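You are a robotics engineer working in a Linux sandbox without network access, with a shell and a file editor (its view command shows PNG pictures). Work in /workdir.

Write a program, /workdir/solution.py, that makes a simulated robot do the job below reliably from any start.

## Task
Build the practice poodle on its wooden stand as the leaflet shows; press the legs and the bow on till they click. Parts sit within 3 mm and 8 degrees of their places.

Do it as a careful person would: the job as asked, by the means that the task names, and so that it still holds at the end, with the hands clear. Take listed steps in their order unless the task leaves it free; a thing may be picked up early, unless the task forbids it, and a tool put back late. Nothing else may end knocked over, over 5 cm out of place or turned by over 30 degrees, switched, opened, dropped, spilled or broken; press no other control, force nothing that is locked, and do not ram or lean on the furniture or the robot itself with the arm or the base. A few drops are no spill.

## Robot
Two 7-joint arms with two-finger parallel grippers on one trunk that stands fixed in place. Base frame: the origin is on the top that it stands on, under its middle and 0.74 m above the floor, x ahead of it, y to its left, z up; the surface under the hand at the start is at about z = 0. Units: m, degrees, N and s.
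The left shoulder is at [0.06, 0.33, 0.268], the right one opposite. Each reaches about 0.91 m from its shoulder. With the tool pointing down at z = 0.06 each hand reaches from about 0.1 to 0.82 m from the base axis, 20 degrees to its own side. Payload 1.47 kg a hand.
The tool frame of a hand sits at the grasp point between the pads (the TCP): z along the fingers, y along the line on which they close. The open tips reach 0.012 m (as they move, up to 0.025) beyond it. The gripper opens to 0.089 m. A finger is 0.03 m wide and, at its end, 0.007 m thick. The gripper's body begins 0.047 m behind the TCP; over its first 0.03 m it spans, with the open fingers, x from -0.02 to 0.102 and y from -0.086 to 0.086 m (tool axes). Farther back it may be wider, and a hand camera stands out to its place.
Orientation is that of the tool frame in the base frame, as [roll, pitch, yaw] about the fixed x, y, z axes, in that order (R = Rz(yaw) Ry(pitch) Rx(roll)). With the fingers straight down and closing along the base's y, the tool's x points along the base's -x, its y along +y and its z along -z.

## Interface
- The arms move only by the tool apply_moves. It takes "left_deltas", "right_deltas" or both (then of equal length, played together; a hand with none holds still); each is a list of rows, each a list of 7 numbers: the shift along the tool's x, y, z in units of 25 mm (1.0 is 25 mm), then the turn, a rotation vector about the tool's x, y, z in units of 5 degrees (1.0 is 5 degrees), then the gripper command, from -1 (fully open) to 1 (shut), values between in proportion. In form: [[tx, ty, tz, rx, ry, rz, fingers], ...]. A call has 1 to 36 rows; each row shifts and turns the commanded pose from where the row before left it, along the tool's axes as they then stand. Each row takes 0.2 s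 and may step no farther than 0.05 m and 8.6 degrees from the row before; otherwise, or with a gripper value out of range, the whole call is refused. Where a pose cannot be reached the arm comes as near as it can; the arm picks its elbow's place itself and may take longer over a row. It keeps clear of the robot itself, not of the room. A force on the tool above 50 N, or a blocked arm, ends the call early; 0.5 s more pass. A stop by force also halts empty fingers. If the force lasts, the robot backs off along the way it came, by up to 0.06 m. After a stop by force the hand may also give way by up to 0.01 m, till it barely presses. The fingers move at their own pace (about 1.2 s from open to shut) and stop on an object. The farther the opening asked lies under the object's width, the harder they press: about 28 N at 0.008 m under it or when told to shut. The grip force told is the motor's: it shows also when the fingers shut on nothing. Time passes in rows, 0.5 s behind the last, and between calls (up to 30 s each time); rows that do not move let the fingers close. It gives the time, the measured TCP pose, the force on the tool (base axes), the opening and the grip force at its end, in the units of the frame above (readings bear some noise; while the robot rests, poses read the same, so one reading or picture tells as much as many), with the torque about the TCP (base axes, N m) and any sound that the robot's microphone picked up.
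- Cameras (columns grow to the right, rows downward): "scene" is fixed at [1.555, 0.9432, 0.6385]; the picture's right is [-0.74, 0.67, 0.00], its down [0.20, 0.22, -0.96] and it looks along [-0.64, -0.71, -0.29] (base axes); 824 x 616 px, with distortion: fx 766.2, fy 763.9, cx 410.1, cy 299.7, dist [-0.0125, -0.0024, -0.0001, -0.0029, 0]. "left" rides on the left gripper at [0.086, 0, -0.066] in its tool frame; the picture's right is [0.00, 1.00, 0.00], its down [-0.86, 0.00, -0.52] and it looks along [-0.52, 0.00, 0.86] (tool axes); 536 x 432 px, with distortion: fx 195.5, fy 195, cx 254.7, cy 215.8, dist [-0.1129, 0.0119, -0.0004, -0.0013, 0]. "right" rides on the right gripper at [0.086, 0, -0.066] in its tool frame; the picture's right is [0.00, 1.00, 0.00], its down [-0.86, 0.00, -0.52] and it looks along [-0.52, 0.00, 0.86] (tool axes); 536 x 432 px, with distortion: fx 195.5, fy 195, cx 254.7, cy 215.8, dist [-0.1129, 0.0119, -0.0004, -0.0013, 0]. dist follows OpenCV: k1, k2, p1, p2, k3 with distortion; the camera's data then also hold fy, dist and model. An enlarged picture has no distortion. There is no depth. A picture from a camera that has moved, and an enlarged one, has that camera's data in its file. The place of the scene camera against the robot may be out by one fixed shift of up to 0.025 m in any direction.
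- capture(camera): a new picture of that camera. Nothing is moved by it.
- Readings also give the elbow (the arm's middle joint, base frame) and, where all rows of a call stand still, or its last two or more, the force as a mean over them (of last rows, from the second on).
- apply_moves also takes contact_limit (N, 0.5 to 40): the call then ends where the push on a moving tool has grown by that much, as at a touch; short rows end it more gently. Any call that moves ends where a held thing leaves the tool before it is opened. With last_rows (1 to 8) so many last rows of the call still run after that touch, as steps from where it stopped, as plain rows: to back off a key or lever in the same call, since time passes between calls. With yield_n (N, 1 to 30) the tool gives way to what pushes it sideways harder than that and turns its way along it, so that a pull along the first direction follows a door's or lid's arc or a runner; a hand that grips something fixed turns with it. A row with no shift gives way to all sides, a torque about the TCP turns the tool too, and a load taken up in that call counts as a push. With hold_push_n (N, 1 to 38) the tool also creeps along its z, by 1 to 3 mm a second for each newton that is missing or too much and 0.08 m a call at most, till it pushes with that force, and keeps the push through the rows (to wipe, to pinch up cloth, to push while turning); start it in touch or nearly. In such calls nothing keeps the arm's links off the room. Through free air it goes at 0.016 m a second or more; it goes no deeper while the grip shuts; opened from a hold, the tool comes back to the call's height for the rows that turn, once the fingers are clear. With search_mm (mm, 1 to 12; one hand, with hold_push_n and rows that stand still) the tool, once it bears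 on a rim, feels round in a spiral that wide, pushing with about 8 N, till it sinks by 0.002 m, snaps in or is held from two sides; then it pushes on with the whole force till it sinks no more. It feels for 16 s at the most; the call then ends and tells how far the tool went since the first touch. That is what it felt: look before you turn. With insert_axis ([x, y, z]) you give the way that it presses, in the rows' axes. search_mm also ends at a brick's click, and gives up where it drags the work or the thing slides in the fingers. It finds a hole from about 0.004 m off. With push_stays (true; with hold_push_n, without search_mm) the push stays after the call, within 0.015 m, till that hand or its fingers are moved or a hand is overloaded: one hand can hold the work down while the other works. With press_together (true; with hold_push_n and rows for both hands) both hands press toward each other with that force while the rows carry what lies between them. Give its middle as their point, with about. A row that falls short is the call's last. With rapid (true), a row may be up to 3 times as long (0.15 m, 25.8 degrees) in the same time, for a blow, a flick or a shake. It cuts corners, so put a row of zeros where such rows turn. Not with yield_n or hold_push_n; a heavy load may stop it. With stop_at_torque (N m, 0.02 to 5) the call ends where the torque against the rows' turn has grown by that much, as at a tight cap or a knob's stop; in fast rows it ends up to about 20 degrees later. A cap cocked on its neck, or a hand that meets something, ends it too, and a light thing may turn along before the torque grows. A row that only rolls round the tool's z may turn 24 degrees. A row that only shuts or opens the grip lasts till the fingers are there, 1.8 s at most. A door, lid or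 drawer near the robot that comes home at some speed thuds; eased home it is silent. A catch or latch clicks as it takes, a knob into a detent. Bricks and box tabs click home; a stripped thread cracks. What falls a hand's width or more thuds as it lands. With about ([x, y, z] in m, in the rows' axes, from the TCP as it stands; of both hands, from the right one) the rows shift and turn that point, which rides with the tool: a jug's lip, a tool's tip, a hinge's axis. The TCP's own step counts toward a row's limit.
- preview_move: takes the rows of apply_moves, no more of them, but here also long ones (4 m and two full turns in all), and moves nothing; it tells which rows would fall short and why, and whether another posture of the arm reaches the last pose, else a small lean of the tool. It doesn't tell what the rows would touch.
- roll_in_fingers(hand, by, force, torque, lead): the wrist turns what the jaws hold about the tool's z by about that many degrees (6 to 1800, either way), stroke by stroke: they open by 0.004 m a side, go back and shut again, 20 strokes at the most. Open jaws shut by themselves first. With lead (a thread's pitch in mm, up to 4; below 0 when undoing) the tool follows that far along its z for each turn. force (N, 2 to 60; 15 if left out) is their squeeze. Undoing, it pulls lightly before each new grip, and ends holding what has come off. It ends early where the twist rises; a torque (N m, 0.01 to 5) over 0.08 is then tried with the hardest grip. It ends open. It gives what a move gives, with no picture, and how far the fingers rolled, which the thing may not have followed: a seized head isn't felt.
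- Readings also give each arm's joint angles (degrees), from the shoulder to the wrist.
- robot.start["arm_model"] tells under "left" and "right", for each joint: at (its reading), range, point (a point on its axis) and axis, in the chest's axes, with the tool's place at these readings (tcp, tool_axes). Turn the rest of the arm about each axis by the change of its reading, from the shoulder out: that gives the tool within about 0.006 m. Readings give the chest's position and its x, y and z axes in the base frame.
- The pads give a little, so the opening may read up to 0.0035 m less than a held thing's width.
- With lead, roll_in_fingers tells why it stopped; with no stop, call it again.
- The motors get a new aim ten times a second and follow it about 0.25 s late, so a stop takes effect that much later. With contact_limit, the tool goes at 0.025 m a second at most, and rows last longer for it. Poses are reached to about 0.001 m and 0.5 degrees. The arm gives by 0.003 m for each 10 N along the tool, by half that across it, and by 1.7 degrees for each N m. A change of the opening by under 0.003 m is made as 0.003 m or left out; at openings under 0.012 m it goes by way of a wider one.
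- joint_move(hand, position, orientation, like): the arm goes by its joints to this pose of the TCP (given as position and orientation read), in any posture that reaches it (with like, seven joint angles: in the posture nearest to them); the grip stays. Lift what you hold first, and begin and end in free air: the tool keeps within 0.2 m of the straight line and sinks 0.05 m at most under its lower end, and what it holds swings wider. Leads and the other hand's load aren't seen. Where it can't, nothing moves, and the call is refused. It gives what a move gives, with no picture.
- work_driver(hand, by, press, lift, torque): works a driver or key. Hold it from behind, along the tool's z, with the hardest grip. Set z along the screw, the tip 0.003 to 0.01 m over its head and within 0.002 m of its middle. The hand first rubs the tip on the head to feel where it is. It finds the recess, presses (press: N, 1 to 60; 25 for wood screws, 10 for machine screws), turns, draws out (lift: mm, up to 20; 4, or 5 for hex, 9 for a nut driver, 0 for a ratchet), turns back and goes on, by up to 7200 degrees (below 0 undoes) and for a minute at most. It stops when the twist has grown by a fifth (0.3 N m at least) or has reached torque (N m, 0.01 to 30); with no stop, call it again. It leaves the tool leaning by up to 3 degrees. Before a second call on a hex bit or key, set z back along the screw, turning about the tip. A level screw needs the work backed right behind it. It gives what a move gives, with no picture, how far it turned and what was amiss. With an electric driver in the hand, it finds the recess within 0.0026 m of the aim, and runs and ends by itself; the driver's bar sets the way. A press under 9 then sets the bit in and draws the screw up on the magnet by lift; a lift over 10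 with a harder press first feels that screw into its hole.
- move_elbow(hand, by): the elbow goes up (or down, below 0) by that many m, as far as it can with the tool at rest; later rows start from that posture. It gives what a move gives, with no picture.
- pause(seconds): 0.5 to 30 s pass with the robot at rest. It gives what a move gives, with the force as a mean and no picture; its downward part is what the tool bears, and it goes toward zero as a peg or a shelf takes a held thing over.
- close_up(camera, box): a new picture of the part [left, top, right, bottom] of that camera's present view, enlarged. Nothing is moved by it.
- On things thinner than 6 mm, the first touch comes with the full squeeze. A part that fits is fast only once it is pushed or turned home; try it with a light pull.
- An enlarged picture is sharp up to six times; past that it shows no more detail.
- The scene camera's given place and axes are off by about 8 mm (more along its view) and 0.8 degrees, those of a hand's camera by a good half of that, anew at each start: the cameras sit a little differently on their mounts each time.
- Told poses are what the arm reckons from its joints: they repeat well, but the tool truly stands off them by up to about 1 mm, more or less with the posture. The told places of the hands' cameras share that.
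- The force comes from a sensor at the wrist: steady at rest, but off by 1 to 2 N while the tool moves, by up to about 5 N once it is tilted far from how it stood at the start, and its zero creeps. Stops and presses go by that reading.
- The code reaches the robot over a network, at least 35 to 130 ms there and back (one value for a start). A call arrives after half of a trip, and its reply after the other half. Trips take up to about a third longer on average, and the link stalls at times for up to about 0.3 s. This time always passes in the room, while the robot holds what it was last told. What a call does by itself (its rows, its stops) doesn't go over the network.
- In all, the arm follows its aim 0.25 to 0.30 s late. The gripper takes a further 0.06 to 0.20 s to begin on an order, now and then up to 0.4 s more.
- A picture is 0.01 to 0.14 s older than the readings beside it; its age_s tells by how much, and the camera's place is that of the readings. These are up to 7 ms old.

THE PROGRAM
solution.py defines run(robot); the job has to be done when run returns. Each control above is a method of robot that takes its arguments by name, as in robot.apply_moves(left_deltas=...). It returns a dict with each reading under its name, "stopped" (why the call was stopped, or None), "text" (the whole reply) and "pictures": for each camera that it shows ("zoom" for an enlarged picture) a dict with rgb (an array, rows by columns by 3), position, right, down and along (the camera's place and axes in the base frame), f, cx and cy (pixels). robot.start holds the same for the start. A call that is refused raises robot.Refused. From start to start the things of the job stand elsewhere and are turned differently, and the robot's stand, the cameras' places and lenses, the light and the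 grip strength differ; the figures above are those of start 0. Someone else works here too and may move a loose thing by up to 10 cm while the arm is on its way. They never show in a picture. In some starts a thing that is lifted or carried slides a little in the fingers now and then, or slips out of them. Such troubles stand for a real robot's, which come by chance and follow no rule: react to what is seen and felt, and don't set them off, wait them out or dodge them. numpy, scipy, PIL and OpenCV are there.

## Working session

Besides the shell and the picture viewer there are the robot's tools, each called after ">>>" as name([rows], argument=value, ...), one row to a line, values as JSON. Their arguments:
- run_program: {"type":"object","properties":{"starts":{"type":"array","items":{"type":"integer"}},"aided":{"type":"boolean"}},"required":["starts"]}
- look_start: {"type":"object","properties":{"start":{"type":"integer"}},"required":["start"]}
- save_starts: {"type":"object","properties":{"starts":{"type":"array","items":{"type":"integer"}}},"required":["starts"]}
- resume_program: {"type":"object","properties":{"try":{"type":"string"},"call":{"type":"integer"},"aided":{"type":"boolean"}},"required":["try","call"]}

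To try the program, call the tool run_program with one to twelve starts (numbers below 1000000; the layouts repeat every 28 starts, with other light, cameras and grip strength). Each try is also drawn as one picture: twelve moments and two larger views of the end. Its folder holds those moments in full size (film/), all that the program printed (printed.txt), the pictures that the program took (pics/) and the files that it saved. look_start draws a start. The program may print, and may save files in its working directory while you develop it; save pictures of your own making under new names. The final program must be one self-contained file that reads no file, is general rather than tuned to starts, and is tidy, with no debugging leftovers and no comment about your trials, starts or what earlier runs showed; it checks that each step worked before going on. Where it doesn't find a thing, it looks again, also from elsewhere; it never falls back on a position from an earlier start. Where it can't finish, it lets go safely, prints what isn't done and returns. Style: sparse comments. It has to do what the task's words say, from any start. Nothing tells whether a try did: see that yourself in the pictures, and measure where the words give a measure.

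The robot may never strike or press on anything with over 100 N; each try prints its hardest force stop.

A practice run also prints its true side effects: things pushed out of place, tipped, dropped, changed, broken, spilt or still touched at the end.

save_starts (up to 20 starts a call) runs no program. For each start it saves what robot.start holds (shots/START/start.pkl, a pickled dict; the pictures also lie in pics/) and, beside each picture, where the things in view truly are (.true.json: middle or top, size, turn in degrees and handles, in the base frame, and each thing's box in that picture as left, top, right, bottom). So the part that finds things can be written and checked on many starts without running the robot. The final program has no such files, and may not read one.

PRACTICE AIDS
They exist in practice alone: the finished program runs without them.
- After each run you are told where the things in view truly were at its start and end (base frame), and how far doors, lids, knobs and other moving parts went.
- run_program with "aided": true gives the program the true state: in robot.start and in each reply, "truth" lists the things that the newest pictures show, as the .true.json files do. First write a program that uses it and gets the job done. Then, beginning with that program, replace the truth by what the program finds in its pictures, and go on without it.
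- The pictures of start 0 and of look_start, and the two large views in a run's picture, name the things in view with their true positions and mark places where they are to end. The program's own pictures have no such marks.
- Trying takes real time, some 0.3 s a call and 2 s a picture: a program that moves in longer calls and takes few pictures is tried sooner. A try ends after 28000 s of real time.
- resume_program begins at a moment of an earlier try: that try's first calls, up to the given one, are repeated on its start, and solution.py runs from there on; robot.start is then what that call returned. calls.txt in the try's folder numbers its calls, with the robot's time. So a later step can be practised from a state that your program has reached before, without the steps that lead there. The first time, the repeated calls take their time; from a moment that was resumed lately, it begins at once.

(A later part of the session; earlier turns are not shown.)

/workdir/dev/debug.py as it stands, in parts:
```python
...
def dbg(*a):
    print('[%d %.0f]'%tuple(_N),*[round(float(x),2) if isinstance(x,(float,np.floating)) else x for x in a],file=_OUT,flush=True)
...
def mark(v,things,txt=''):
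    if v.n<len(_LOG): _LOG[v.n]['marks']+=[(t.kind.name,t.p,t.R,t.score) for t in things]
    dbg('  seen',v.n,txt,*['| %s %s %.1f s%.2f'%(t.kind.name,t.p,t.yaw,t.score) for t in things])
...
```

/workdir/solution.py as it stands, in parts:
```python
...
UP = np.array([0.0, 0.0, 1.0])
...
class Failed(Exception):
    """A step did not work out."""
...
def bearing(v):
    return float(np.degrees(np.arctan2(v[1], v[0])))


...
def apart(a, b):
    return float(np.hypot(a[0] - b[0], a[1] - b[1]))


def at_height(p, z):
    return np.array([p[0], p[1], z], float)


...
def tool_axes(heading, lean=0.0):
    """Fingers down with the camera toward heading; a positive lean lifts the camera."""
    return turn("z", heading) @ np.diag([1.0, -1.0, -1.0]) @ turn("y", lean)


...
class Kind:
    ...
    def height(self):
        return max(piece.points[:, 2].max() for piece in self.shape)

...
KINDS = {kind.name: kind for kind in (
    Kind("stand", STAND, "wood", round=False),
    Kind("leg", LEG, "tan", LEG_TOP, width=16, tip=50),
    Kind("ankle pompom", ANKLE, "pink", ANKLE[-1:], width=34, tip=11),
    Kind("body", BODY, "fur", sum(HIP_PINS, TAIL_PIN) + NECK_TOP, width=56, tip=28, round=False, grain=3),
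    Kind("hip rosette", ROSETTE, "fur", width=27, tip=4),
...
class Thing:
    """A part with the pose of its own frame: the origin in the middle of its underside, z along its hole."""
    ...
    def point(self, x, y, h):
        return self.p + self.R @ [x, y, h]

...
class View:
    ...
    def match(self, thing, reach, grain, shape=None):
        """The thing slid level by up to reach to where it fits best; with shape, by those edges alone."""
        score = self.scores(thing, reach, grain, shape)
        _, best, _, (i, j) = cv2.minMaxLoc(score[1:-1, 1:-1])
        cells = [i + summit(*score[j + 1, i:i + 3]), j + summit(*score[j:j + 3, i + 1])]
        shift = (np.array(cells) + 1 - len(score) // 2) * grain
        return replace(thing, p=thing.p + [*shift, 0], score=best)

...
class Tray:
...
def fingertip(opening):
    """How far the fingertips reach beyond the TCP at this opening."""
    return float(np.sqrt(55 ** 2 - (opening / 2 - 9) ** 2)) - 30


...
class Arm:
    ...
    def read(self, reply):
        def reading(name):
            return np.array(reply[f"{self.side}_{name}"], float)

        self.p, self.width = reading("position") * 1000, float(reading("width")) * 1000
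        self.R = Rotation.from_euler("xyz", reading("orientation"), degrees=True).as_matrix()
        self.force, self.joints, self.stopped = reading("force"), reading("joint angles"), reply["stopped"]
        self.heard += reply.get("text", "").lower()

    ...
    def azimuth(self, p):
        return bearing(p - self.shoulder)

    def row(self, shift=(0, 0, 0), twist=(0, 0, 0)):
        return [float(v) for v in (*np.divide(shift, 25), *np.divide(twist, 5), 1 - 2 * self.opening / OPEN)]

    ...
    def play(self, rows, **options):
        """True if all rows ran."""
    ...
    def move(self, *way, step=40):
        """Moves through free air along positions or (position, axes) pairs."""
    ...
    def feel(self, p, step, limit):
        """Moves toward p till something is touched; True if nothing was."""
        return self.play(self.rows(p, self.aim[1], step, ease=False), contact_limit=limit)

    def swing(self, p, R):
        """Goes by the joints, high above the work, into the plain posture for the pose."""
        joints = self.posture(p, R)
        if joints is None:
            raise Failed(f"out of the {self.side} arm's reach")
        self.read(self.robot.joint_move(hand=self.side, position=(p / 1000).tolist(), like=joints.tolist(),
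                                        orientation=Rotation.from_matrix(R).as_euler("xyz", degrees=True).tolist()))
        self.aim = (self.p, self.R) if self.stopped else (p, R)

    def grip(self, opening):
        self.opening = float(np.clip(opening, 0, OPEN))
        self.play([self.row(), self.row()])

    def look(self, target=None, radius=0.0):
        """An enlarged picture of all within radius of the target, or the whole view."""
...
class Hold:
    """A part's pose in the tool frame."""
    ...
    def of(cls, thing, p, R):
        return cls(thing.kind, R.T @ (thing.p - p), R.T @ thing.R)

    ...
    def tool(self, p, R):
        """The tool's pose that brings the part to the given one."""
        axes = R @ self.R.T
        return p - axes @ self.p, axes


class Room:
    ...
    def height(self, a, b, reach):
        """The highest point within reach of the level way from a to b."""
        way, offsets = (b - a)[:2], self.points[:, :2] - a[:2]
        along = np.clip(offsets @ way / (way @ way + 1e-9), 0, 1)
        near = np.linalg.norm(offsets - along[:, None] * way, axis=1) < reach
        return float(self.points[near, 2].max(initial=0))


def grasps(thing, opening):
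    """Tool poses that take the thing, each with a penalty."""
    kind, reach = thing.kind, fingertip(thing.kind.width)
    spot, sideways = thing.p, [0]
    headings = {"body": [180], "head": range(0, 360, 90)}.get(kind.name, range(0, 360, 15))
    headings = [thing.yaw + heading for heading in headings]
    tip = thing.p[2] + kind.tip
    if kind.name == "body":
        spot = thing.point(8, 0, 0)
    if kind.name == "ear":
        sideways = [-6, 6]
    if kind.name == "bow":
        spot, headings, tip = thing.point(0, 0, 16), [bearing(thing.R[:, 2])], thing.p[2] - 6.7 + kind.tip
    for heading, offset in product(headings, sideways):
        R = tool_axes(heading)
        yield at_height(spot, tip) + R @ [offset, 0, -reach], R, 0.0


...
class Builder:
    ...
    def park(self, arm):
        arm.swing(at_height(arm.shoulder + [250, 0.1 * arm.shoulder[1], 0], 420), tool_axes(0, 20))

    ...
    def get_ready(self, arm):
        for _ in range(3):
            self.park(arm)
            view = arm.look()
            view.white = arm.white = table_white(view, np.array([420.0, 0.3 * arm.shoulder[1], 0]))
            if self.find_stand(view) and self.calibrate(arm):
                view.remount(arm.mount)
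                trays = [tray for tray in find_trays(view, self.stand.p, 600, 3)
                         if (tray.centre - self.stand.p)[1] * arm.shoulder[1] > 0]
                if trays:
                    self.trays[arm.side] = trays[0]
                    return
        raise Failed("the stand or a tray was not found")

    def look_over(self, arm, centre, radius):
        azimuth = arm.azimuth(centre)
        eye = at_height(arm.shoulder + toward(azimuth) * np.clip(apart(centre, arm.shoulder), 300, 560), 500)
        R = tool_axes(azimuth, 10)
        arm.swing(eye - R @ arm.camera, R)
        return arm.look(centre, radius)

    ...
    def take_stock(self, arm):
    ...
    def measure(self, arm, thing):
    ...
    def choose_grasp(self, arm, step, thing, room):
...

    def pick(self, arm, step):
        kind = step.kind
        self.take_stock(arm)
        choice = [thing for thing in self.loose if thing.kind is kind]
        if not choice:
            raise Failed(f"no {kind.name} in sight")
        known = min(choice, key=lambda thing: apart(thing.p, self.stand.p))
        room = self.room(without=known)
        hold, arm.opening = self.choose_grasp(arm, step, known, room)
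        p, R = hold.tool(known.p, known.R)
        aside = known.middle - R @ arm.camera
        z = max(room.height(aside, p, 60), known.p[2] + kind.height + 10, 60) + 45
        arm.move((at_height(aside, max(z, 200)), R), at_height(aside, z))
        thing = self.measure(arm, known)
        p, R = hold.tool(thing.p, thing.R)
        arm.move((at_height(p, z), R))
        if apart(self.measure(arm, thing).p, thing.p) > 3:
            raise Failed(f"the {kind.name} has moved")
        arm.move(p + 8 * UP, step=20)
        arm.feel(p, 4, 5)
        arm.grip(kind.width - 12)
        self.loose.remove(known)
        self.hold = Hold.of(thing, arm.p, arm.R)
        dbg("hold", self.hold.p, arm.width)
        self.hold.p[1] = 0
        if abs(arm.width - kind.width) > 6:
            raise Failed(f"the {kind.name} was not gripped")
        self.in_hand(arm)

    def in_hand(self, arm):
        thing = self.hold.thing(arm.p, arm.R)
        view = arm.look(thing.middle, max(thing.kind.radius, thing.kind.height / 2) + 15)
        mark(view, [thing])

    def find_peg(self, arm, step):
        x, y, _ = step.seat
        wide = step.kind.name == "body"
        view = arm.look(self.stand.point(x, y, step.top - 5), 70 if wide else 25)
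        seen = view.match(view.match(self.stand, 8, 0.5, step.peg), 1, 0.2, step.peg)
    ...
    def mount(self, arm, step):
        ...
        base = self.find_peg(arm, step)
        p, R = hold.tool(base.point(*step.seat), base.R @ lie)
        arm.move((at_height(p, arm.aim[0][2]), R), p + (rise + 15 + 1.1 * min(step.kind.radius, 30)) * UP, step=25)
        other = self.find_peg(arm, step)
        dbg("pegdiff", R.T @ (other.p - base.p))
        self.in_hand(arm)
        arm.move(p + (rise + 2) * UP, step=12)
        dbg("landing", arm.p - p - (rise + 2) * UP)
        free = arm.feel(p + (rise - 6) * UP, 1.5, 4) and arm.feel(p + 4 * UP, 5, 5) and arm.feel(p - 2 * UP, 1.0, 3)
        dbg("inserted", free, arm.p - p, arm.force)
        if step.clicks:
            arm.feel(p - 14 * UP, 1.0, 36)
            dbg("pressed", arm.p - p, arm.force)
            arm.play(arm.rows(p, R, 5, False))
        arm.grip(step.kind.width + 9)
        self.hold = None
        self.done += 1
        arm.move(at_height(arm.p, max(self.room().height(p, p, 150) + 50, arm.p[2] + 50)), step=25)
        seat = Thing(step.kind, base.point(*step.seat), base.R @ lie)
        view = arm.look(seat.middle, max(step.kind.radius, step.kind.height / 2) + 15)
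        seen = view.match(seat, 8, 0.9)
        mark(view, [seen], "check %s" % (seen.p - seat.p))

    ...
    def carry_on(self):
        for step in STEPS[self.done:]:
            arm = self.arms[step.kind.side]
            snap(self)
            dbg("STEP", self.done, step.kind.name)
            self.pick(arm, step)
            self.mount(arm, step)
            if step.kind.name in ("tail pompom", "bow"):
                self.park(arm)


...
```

```bash
cd /workdir && cat > dev/ed.py <<'E'
import re
class F:
    def __init__(s,n):
        import glob; s.f=glob.glob(f'/workdir/src/{n}_*.py')[0] if len(n)==1 else n; s.s=open(s.f).read()
    def __enter__(s): return s
    def __exit__(s,*a):
        if a[0] is None: compile(s.s,s.f,'exec'); open(s.f,'w').write(s.s)
    def sub(s,a,b):
        assert s.s.count(a)==1,(s.s.count(a),a); s.s=s.s.replace(a,b)
    def fn(s,name,new):
        m=list(re.finditer(r'(?m)^( *)(def|class) %s\b'%name,s.s)); assert len(m)==1,(name,len(m)); m=m[0]
        e=re.compile(r'(?m)\n+(?=^ {0,%d}\S|\Z)'%len(m.group(1))).search(s.s,m.end())
        if new.strip(): s.s=s.s[:m.start()]+new.strip('\n')+s.s[e.start():]
        else: s.s=s.s[:m.start()]+s.s[e.end():]
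E
cat > dev/build.py <<'E'
import glob,sys,re,base64,pickle
src=''.join(open(f).read() for f in sorted(glob.glob('/workdir/src/[a-z]_*.py')))
if 'final' in sys.argv:
    src=re.sub(r'(?m)^ *(dbg|mark|snap)\(.*\n','',src)
else:
    for a in sys.argv[1:]:
        if a.endswith('.pkl'):
            raw=open(a,'rb').read(); print('resume at call',pickle.loads(raw)['call'])
            src+='''
def restore(robot):
    import base64
    d=_pk.loads(base64.b64decode(%r)); b=Builder.__new__(Builder); T=lambda t:Thing(KINDS[t[0]],t[1],t[2])
    init=Arm.__init__
    def fake(a,r,side): a.__dict__.update(d['arms'][side]); a.robot=r; a.heard=''
    Arm.__init__=fake; b.__init__(robot)
    b.stand=T(d['stand']); b.loose=[T(t) for t in d['loose']]; b.trays={k:Tray(**t) for k,t in d['trays'].items()}; b.done=d['done']; _N[0]=d['call']
    return b
def run(robot): restore(robot).carry_on()
'''%base64.b64encode(raw)
        if a.endswith('.py'): src+='\n'+open(a).read()
    src+=open('/workdir/dev/debug.py').read()
open('/workdir/solution.py','w').write(src); compile(src,'s','exec'); print(len(src.splitlines()),'lines')
E
cat > /tmp/e.py <<'E'
exec(open('/workdir/dev/ed.py').read())
with F('d') as f:
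    f.sub('self.heard += reply.get("text", "").lower()','self.heard += str(reply.get("heard") or "")')
    f.sub('self.play([self.row(), self.row()])','self.play([self.row()])')
    f.sub('    def swing(','''    def press(self, force, rows, **options):
        self.play([self.row()] * rows, hold_push_n=force, insert_axis=(-UP @ self.R).tolist(), **options)

    def swing(''')
with F('e') as f:
    f.fn('grasps','''
def grasps(thing):
    """Tool poses that take the thing, each with a penalty."""
    kind = thing.kind
    spot, floor, offsets = thing.p, thing.p[2], [0]
    headings = thing.yaw + np.array({"body": [180], "head": range(0, 360, 90)}.get(kind.name, range(0, 360, 15)))
    if kind.name == "body":
        spot = thing.point(8, 0, 0)
    if kind.name == "ear":
        offsets = [-6, 6]
    if kind.name == "bow":
        spot, floor, headings, offsets = thing.point(0, 0, 10), floor - 6.7, [bearing(thing.R[:, 2])], [-6]
    for heading, lean, offset in product(headings, (0, 12, -12, 24, -24, 36, -36), offsets):
        R = tool_axes(heading, lean)
        if kind.name == "collar":
            offset = -8 * np.sign(lean)
        p = at_height(spot, floor + kind.tip + 6) - R @ [offset, 0, fingertip(kind.width) - 6]
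        corner = p[2] + R[2, 2] * fingertip(kind.width) - 15 * abs(R[2, 0])
        yield p + max(floor + min(kind.tip, 4) - corner, 0) * UP, R, abs(lean) / 3
''')
with F('f') as f:
    f.sub('arm.swing(at_height(arm.shoulder + [250, 0.1 * arm.shoulder[1], 0], 420), tool_axes(0, 20))','arm.swing(at_height(arm.shoulder + [420, 0, 0], 420), tool_axes(0, 10))')
    f.sub('np.clip(apart(centre, arm.shoulder), 300, 560), 500)','np.clip(apart(centre, arm.shoulder), nearest, 560), 500)')
    f.sub('        azimuth = arm.azimuth(centre)\n','        azimuth, nearest = arm.azimuth(centre), 490 if arm.side == "right" else 320\n')
    f.sub('grasps(thing, opening)','grasps(thing)')
    f.fn('pick','''
    def pick(self, arm, step):
        kind = step.kind
        self.take_stock(arm)
        choice = [thing for thing in self.loose if thing.kind is kind]
        if not choice:
            raise Failed(f"no {kind.name} in sight")
        known = min(choice, key=lambda thing: apart(thing.p, self.stand.p))
        room = self.room(without=known)
        hold, arm.opening = self.choose_grasp(arm, step, known, room)
        p, R = hold.tool(known.p, known.R)
        top = known.p[2] + (kind.points @ known.R[2]).max()
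        aside = known.middle - R @ arm.camera
        z = max(room.height(aside, p, 60), top) + 70
        arm.swing(at_height(aside, z), R)
        thing = self.measure(arm, known)
        p, R = hold.tool(thing.p, thing.R)
        arm.move((at_height(p, z - 25), R), at_height(p, top + 34), step=30)
        self.confirm(arm, thing)
        if not arm.feel(p, 5, 5):
            raise Failed(f"something is in the way to the {kind.name}")
        self.confirm(arm, thing)
        arm.grip(kind.width - 10)
        self.loose.remove(known)
        self.hold = Hold.of(thing, arm.p, arm.R)
        dbg("hold", self.hold.p, arm.width)
        self.hold.p[1] = 0
        if not arm.opening + 2 < arm.width < kind.width + 4:
            raise Failed(f"the {kind.name} was not gripped")
        self.in_hand(arm)

    def confirm(self, arm, thing):
        view = arm.look(thing.middle, max(thing.kind.radius, thing.kind.height / 2) + 15)
        seen = view.match(thing, 10, 0.9)
        mark(view, [seen], "confirm %s" % (arm.R.T @ (seen.p - thing.p)))
        if seen.score < 0.25 or apart(seen.p, thing.p) > 4:
            raise Failed(f"the {thing.kind.name} has moved")
''')
    a=f.s.index('        free = arm.feel('); b=f.s.index('        arm.grip(step.kind.width + 9)')
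    f.s=f.s[:a]+'''        arm.heard = ""
        for _ in range(5):
            arm.feel(p - 3 * UP, 3 if rise < 25 else 5, 6)
            if arm.p[2] - p[2] < 2.5:
                break
        dbg("inserted", arm.p - p, arm.force)
        if step.clicks:
            arm.press(38, 8)
            dbg("pressed", arm.p - p, arm.force, arm.heard)
'''+f.s[b:]
    f.sub('''            self.pick(arm, step)
''','''            for _ in range(3):
                try:
                    self.pick(arm, step)
                    break
                except Failed as trouble:
                    dbg("TROUBLE", trouble)
                    print(trouble)
                    arm.grip(step.kind.width + 12)
                    arm.move(at_height(arm.p, 220))
            else:
                return
''')
E
python /tmp/e.py && python dev/build.py
```

```text
1031 lines
```

>>> run_program(starts=[0,7], aided=true)

```text
start 0: the program ran to its end; ended at 77 s after 53 calls; force stops 0; side effects: none; picture: runs/013_start0/film.png
truly, at the start (base frame, m): poodle stand middle [0.544, 0.042, 0.019], turned -90.0 degrees; ankle pompom middle [0.532, -0.324, 0.018], turned 85.0 degrees; ankle pompom middle [0.536, -0.269, 0.018], turned 85.0 degrees; ankle pompom middle [0.541, -0.214, 0.018], turned 85.0 degrees; ankle pompom middle [0.545, -0.16, 0.018], turned 85.0 degrees; poodle body middle [0.397, -0.248, 0.064], turned 85.0 degrees; hip rosette middle [0.469, -0.319, 0.014], turned 85.0 degrees; hip rosette middle [0.474, -0.259, 0.014], turned 85.0 degrees; poodle tail middle [0.48, -0.154, 0.032], turned 85.0 degrees; tail pompom middle [0.478, -0.204, 0.02], turned 85.0 degrees; neck ruff middle [0.64, 0.234, 0.016], turned 82.0 degrees; poodle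 collar middle [0.485, 0.486, 0.006], turned 20.0 degrees; poodle head middle [0.454, 0.275, 0.041], turned 82.0 degrees; poodle ear middle [0.53, 0.239, 0.025], turned 82.0 degrees; poodle ear middle [0.598, 0.303, 0.025], turned 85.0 degrees; topknot middle [0.478, 0.401, 0.015], turned -85.0 degrees
truly, at the end (base frame, m): poodle stand middle [0.544, 0.042, 0.019], turned -89.0 degrees; ankle pompom middle [0.532, -0.324, 0.018], turned 85.0 degrees; ankle pompom middle [0.536, -0.269, 0.018], turned 85.0 degrees; ankle pompom middle [0.541, -0.214, 0.018], turned 85.0 degrees; ankle pompom middle [0.545, -0.16, 0.018], turned 85.0 degrees; poodle body middle [0.397, -0.248, 0.064], turned 85.0 degrees; hip rosette middle [0.469, -0.319, 0.014], turned 85.0 degrees; hip rosette middle [0.474, -0.259, 0.014], turned 85.0 degrees; poodle tail middle [0.48, -0.154, 0.032], turned 85.0 degrees; tail pompom middle [0.478, -0.204, 0.02], turned 85.0 degrees; neck ruff middle [0.64, 0.234, 0.016], turned 82.0 degrees; poodle collar middle [0.485, 0.486, 0.006], turned 20.0 degrees; poodle head middle [0.454, 0.275, 0.041], turned 82.0 degrees; poodle ear middle [0.53, 0.239, 0.025], turned 82.0 degrees; poodle ear middle [0.598, 0.303, 0.025], turned 85.0 degrees; topknot middle [0.478, 0.401, 0.015], turned -85.0 degrees
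Traceback (most recent call last):
  File "solution.py", line 1028, in run
    try: _run(_Spy(robot))
         ~~~~^^^^^^^^^^^^^
  File "solution.py", line 987, in run
    Builder(robot).build()
    ~~~~~~~~~~~~~~~~~~~~^^
  File "solution.py", line 963, in build
    self.carry_on()
    ~~~~~~~~~~~~~^^
  File "solution.py", line 981, in carry_on
    self.mount(arm, step)
    ~~~~~~~~~~^^^^^^^^^^^
  File "solution.py", line 950, in mount
    arm.move(at_height(arm.p, max(self.room().height(p, p, 150) + 50, arm.p[2] + 50)), step=25)
    ~~~~~~~~^^^^^^^^^^^^^^^^^^^^^^^^^^^^^^^^^^^^^^^^^^^^^^^^^^^^^^^^^^^^^^^^^^^^^^^^^^^^^^^^^^^
  File "solution.py", line 583, in move
    raise Failed(f"the {self.side} arm fell short: {self.stopped}")
<run_path>.Failed: the right arm fell short: None

real 96 cpu 7 calls [53, 77.2] pics 23

start 7: the program ran to its end; ended at 81 s after 53 calls; force stops 0; side effects: none; picture: runs/013_start7/film.png
truly, at the start (base frame, m): poodle stand middle [0.486, 0.092, 0.019], turned 91.0 degrees; ankle pompom middle [0.553, -0.272, 0.018], turned 94.0 degrees; ankle pompom middle [0.549, -0.217, 0.018], turned 94.0 degrees; ankle pompom middle [0.545, -0.162, 0.018], turned 94.0 degrees; ankle pompom middle [0.541, -0.107, 0.018], turned 94.0 degrees; poodle body middle [0.408, -0.217, 0.064], turned 94.0 degrees; hip rosette middle [0.49, -0.276, 0.014], turned 94.0 degrees; hip rosette middle [0.486, -0.217, 0.014], turned 94.0 degrees; poodle tail middle [0.476, -0.112, 0.032], turned 94.0 degrees; tail pompom middle [0.482, -0.162, 0.02], turned 94.0 degrees; neck ruff middle [0.562, 0.295, 0.016], turned 92.0 degrees; poodle collar middle [0.525, 0.462, 0.01], turned 130.0 degrees; poodle head middle [0.372, 0.304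, 0.041], turned 92.0 degrees; poodle ear middle [0.452, 0.281, 0.025], turned 92.0 degrees; poodle ear middle [0.503, 0.341, 0.025], turned -16.0 degrees; topknot middle [0.56, 0.4, 0.015], turned 178.0 degrees
truly, at the end (base frame, m): poodle stand middle [0.486, 0.092, 0.019], turned 91.0 degrees; ankle pompom middle [0.553, -0.272, 0.018], turned 94.0 degrees; ankle pompom middle [0.549, -0.217, 0.018], turned 94.0 degrees; ankle pompom middle [0.545, -0.162, 0.018], turned 94.0 degrees; ankle pompom middle [0.541, -0.107, 0.018], turned 94.0 degrees; poodle body middle [0.408, -0.217, 0.064], turned 94.0 degrees; hip rosette middle [0.49, -0.276, 0.014], turned 94.0 degrees; hip rosette middle [0.486, -0.217, 0.014], turned 94.0 degrees; poodle tail middle [0.476, -0.112, 0.032], turned 94.0 degrees; tail pompom middle [0.482, -0.162, 0.02], turned 94.0 degrees; neck ruff middle [0.562, 0.295, 0.016], turned 92.0 degrees; poodle collar middle [0.525, 0.462, 0.01], turned 130.0 degrees; poodle head middle [0.372, 0.304, 0.041], turned 92.0 degrees; poodle ear middle [0.452, 0.281, 0.025], turned 92.0 degrees; poodle ear middle [0.503, 0.341, 0.025], turned -16.0 degrees; topknot middle [0.56, 0.4, 0.015], turned 178.0 degrees
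Traceback (most recent call last):
  File "solution.py", line 1028, in run
    try: _run(_Spy(robot))
         ~~~~^^^^^^^^^^^^^
  File "solution.py", line 987, in run
    Builder(robot).build()
    ~~~~~~~~~~~~~~~~~~~~^^
  File "solution.py", line 963, in build
    self.carry_on()
    ~~~~~~~~~~~~~^^
  File "solution.py", line 981, in carry_on
    self.mount(arm, step)
    ~~~~~~~~~~^^^^^^^^^^^
  File "solution.py", line 950, in mount
    arm.move(at_height(arm.p, max(self.room().height(p, p, 150) + 50, arm.p[2] + 50)), step=25)
    ~~~~~~~~^^^^^^^^^^^^^^^^^^^^^^^^^^^^^^^^^^^^^^^^^^^^^^^^^^^^^^^^^^^^^^^^^^^^^^^^^^^^^^^^^^^
  File "solution.py", line 583, in move
    raise Failed(f"the {self.side} arm fell short: {self.stopped}")
<run_path>.Failed: the right arm fell short: None

real 100 cpu 7 calls [53, 81.4] pics 23
```

```bash
cd /workdir && ls && wc -l src/* dev/* && cat src/a_base.py src/b_shapes.py
```

```text
dev
pics
runs
shots
solution.py
src
start0
v
   63 src/a_base.py
  186 src/b_shapes.py
  222 src/c_vision.py
  151 src/d_arm.py
   74 src/e_plan.py
  289 src/f_build.py
    2 src/z_run.py
   22 dev/build.py
    2 dev/cal4.npy
    1 dev/cal7left.npy
    2 dev/cal7right.npy
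   44 dev/debug.py
   14 dev/ed.py
   27 dev/lib.py
   13 dev/mont.py
   18 dev/p1.py
    6 dev/p2.py
  103 dev/vis0.py
   78 dev/x0.py
 1317 total
"""Builds the practice poodle on its stand, in the order of the leaflet.

Lengths are in millimetres and angles in degrees; the robot's metres are converted where they come in or go out.
"""
from dataclasses import dataclass, field, replace
from functools import cached_property, lru_cache
from itertools import product

import cv2
import numpy as np
from scipy.optimize import least_squares
from scipy.spatial import ConvexHull, KDTree
from scipy.spatial.transform import Rotation

UP = np.array([0.0, 0.0, 1.0])
TRAY_FLOOR = 4.0


class Failed(Exception):
    """A step did not work out."""


class Lost(Failed):
    """The part has left the fingers."""


def turn(axis, degrees):
    return cv2.Rodrigues(np.eye(3)["xyz".index(axis)] * np.radians(degrees))[0]


def toward(degrees):
    return turn("z", degrees)[:, 0]


def bearing(v):
    return float(np.degrees(np.arctan2(v[1], v[0])))


def wrap(degrees):
    return (degrees + 180) % 360 - 180


def apart(a, b):
    return float(np.hypot(a[0] - b[0], a[1] - b[1]))


def at_height(p, z):
    return np.array([p[0], p[1], z], float)


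def rotvec(R):
    return Rotation.from_matrix(R).as_rotvec(degrees=True)


def rotation(vector):
    return cv2.Rodrigues(np.radians(np.asarray(vector, float)))[0]


def tool_axes(heading, lean=0.0):
    """Fingers down with the camera toward heading; a positive lean lifts the camera."""
    return turn("z", heading) @ np.diag([1.0, -1.0, -1.0]) @ turn("y", lean)


# ---------------------------------------------------------------- shapes

@dataclass
class Piece:
    """A convex piece of a shape. A flat face shows only from the side given by facing."""
    points: np.ndarray
    coloured: bool = True
    facing: int = 0


def circles(profile, x=0.0, y=0.0):
    a = np.linspace(0, 2 * np.pi, 32, endpoint=False)
    return np.vstack([np.c_[x + r * np.cos(a), y + r * np.sin(a), np.full(32, h)] for r, h in profile])


def lump(*profile, x=0.0, y=0.0, coloured=True):
    return [Piece(circles(profile, x, y), coloured)]


def face(r, h, x=0.0, y=0.0, coloured=False, facing=1):
    return [Piece(circles([(r, h)], x, y), coloured, facing)]


def block(half_x, half_y, low, high, x=0.0, coloured=False):
    corners = [(x + i * half_x, j * half_y, h) for i in (-1, 1) for j in (-1, 1) for h in (low, high)]
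    return [Piece(np.array(corners, float), coloured)]


def pin(r, low, top, x=0.0, y=0.0):
    return (lump((r, low), (r, top - 1.2), x=x, y=y, coloured=False)
            + lump((r, top - 1.2), (r - 1.2, top), x=x, y=y, coloured=False) + face(r - 1.2, top, x, y))


def barrel(h, *profile, coloured):
    return [Piece(circles(profile)[:, [2, 0, 1]] + h * UP, coloured)]


def wing(side):
    outline = [(5, 5.6, 5), (5, 10.6, 5), (20, 0.8, 6.3), (18, 19.3, 6.3), (23.5, 10, 6.3)]
    return [Piece(np.array([(s * t, side * y, h) for y, h, t in outline for s in (-1, 1)], float))]


LEG_PLACES = [(48, 20), (-48, 20), (48, -20), (-48, -20)]
HIP_PLACES = [(-38.2, 15.5), (-38.2, -15.5)]
EAR_PLACES = [(0, 34), (0, -34)]
TAIL_X, NECK_X = -71.3, 52.0

STAND = block(100, 60, 0, 18, coloured=True) + sum((pin(4, 18, 38, x, y) for x, y in LEG_PLACES), [])
LEG_TOP = face(8, 84, coloured=True) + pin(4, 85, 97)
LEG = lump((12.5, 0), (13.5, 5), (13.2, 10), (11, 15.5)) + lump((8, 15.5), (8, 84)) + LEG_TOP
TAIL_TOP = face(6.3, 42, coloured=True) + pin(3, 42, 55)
TAIL = lump((6.5, 0), (6.5, 41)) + TAIL_TOP
HIP_PINS = [face(10.5, 63, x, y) + pin(3, 63, 74, x, y) for x, y in HIP_PLACES]
TAIL_PIN = face(7, 61, TAIL_X) + pin(3, 61, 76, TAIL_X)
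NECK_TOP = face(10, 104, NECK_X) + block(6, 4, 105, 119, NECK_X) + block(4.8, 2.8, 120, 120, NECK_X)
TORSO = (sum((lump((8, 0), (9.5, 10), (9.5, 25), x=x, y=y, coloured=False) for x, y in LEG_PLACES), [])
         + barrel(38, (8, -77), (19, -67), (24, -45), (21, -10), coloured=False)
         + barrel(38, (24, -10), (29, 10), (30, 45), (22, 70), (8, 79), coloured=True))
BODY = (TORSO + sum(HIP_PINS, TAIL_PIN) + face(16, 69, NECK_X)
        + lump((10, 69), (10, 104), x=NECK_X, coloured=False) + NECK_TOP)
EAR_PINS = [pin(3, 4, 22, x, y) for x, y in EAR_PLACES]
HEAD_PIN = pin(3, 62, 73)
HEAD = (sum(EAR_PINS, block(4, 38.5, 0, 4)) + barrel(17, (11.5, 15), (10, 33), (7.3, 49), coloured=False)
        + barrel(17, (4.8, 49), (4.8, 52), (2, 54), coloured=False)
        + lump((15, 1), (21, 9), (22.8, 20), (21, 31), (14, 40)) + face(13, 40) + pin(3, 40, 73))
ANKLE = lump((14.3, 0), (18.1, 5), (19.1, 13.5), (18, 22), (14.1, 27)) + face(8.7, 26.5)
BALL = lump((8.5, 0), (15.7, 4), (18.6, 12.6), (18.5, 19), (14.8, 28), (7.5, 32))
ROSETTE = lump((11, 0), (15.3, 2.5), (15.6, 10), (12.1, 17), (6.5, 20))
RUFF = lump((21.5, 0), (28.7, 5.4), (29.8, 11.5), (28.2, 17.6), (21.6, 23)) + face(19, 23) + face(10.6, 22.5)
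TOPKNOT = lump((16.5, 0), (23.7, 5.4), (24.5, 11), (23, 16.6), (16.7, 22)) + face(14, 22) + face(3.5, 21.5)
COLLAR = lump((16.5, 0), (16.5, 10.5)) + face(12, 11, coloured=True) + face(10.5, 9.5)
EAR = lump((9, 0), (12.5, 5), (13.1, 13), (12.6, 23), (9.6, 35), (6.2, 41))
BOW = (lump((6.7, 0), (6.7, 14), (5, 16)) + wing(1) + wing(-1) + face(3.3, 0, facing=-1))


def skin(corners, spacing):
    """Points spread over the convex hull of the corners."""
    a, b, c = corners[ConvexHull(corners, qhull_options="QJ").simplices].transpose(1, 0, 2)
    areas = np.linalg.norm(np.cross(b - a, c - a), axis=1) / 2
    random = np.random.default_rng(0)
    picked = random.choice(len(areas), int(6 * areas.sum() / spacing ** 2) + 1, p=areas / areas.sum())
    u, v, w = random.dirichlet([1, 1, 1], len(picked)).T[..., None]
    points = np.vstack([corners, u * a[picked] + v * b[picked] + w * c[picked]])
    return points[np.unique(np.floor(points / spacing), axis=0, return_index=True)[1]]


@dataclass(eq=False)
class Kind:
    """A kind of part. mark is its sharpest feature; it is gripped across width with the fingertips at height tip."""
    name: str
    shape: list
    colour: str
    mark: list = None
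    side: str = "right"
    width: float = 0.0
    tip: float = 0.0
    round: bool = True
    grain: float = 1.25

    @cached_property
    def points(self):
        return np.vstack([skin(piece.points, 3.0) for piece in self.shape])

    @cached_property
    def height(self):
        return max(piece.points[:, 2].max() for piece in self.shape)

    @cached_property
    def radius(self):
        return float(np.hypot(*self.points[:, :2].T).max())


KINDS = {kind.name: kind for kind in (
    Kind("stand", STAND, "wood", round=False),
    Kind("leg", LEG, "tan", LEG_TOP, width=16, tip=50),
    Kind("ankle pompom", ANKLE, "pink", ANKLE[-1:], width=34, tip=11),
    Kind("body", BODY, "fur", sum(HIP_PINS, TAIL_PIN) + NECK_TOP, width=56, tip=28, round=False, grain=3),
    Kind("hip rosette", ROSETTE, "fur", width=27, tip=4),
    Kind("tail", TAIL, "tan", TAIL_TOP, width=13, tip=25),
    Kind("tail pompom", BALL, "pink", width=33, tip=8),
    Kind("neck ruff", RUFF, "fur", RUFF[-1:], "left", width=55, tip=5),
    Kind("collar", COLLAR, "blue", COLLAR, "left", width=33, tip=2.5),
    Kind("head", HEAD, "fur", sum(EAR_PINS, HEAD_PIN), "left", width=6, tip=44, round=False, grain=2),
    Kind("ear", EAR, "pink", None, "left", width=22, tip=8),
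    Kind("topknot", TOPKNOT, "fur", TOPKNOT[-1:], "left", width=45, tip=6),
    Kind("bow", BOW, "red", BOW, "left", width=47, tip=2, round=False, grain=1.5),
)}


@dataclass
class Step:
    """Where a part goes, in the stand's frame (x toward the head), and the peg that it goes over."""
    kind: Kind
    seat: tuple
    peg: list
    clicks: bool = False

    @property
    def top(self):
        return max(piece.points[:, 2].max() for piece in self.peg)


def shifted(shape, *offset):
    return [replace(piece, points=piece.points + offset) for piece in shape]


STEPS = [
    *(Step(KINDS["leg"], (x, y, 18), pin(4, 18, 38, x, y), clicks=True) for x, y in LEG_PLACES),
    *(Step(KINDS["ankle pompom"], (x, y, 34), shifted(LEG_TOP, x, y, 18)) for x, y in LEG_PLACES),
    Step(KINDS["body"], (0, 0, 103), sum((shifted(LEG_TOP, x, y, 18) for x, y in LEG_PLACES), [])),
    *(Step(KINDS["hip rosette"], (x, y, 166), shifted(peg, 0, 0, 103)) for (x, y), peg in zip(HIP_PLACES, HIP_PINS)),
    Step(KINDS["tail"], (TAIL_X, 0, 164), shifted(TAIL_PIN, 0, 0, 103)),
    Step(KINDS["tail pompom"], (TAIL_X, 0, 206), shifted(TAIL_TOP, TAIL_X, 0, 164)),
    Step(KINDS["neck ruff"], (NECK_X, 0, 172), shifted(NECK_TOP, 0, 0, 103)),
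    Step(KINDS["collar"], (NECK_X, 0, 195), shifted(NECK_TOP, 0, 0, 103)),
    Step(KINDS["head"], (NECK_X, 0, 208), shifted(NECK_TOP, 0, 0, 103)),
    *(Step(KINDS["ear"], (NECK_X, y, 212), shifted(peg, NECK_X, 0, 208)) for (_, y), peg in zip(EAR_PLACES, EAR_PINS)),
    Step(KINDS["topknot"], (NECK_X, 0, 248), shifted(HEAD_PIN, NECK_X, 0, 208)),
    Step(KINDS["bow"], (NECK_X, 0, 270), shifted(HEAD_PIN, NECK_X, 0, 208), clicks=True),
]


@dataclass(eq=False)
class Thing:
    """A part with the pose of its own frame: the origin in the middle of its underside, z along its hole."""
    kind: Kind
    p: np.ndarray
    R: np.ndarray = field(default_factory=lambda: np.eye(3))
    score: float = 0.0

    def point(self, x, y, h):
        return self.p + self.R @ [x, y, h]

    @property
    def middle(self):
        return self.point(0, 0, self.kind.height / 2)

    @property
    def yaw(self):
        return bearing(self.R[:, 0])

    def turned(self, vector):
        R = rotation(vector)
        return replace(self, p=self.middle + R @ (self.p - self.middle), R=R @ self.R)
```

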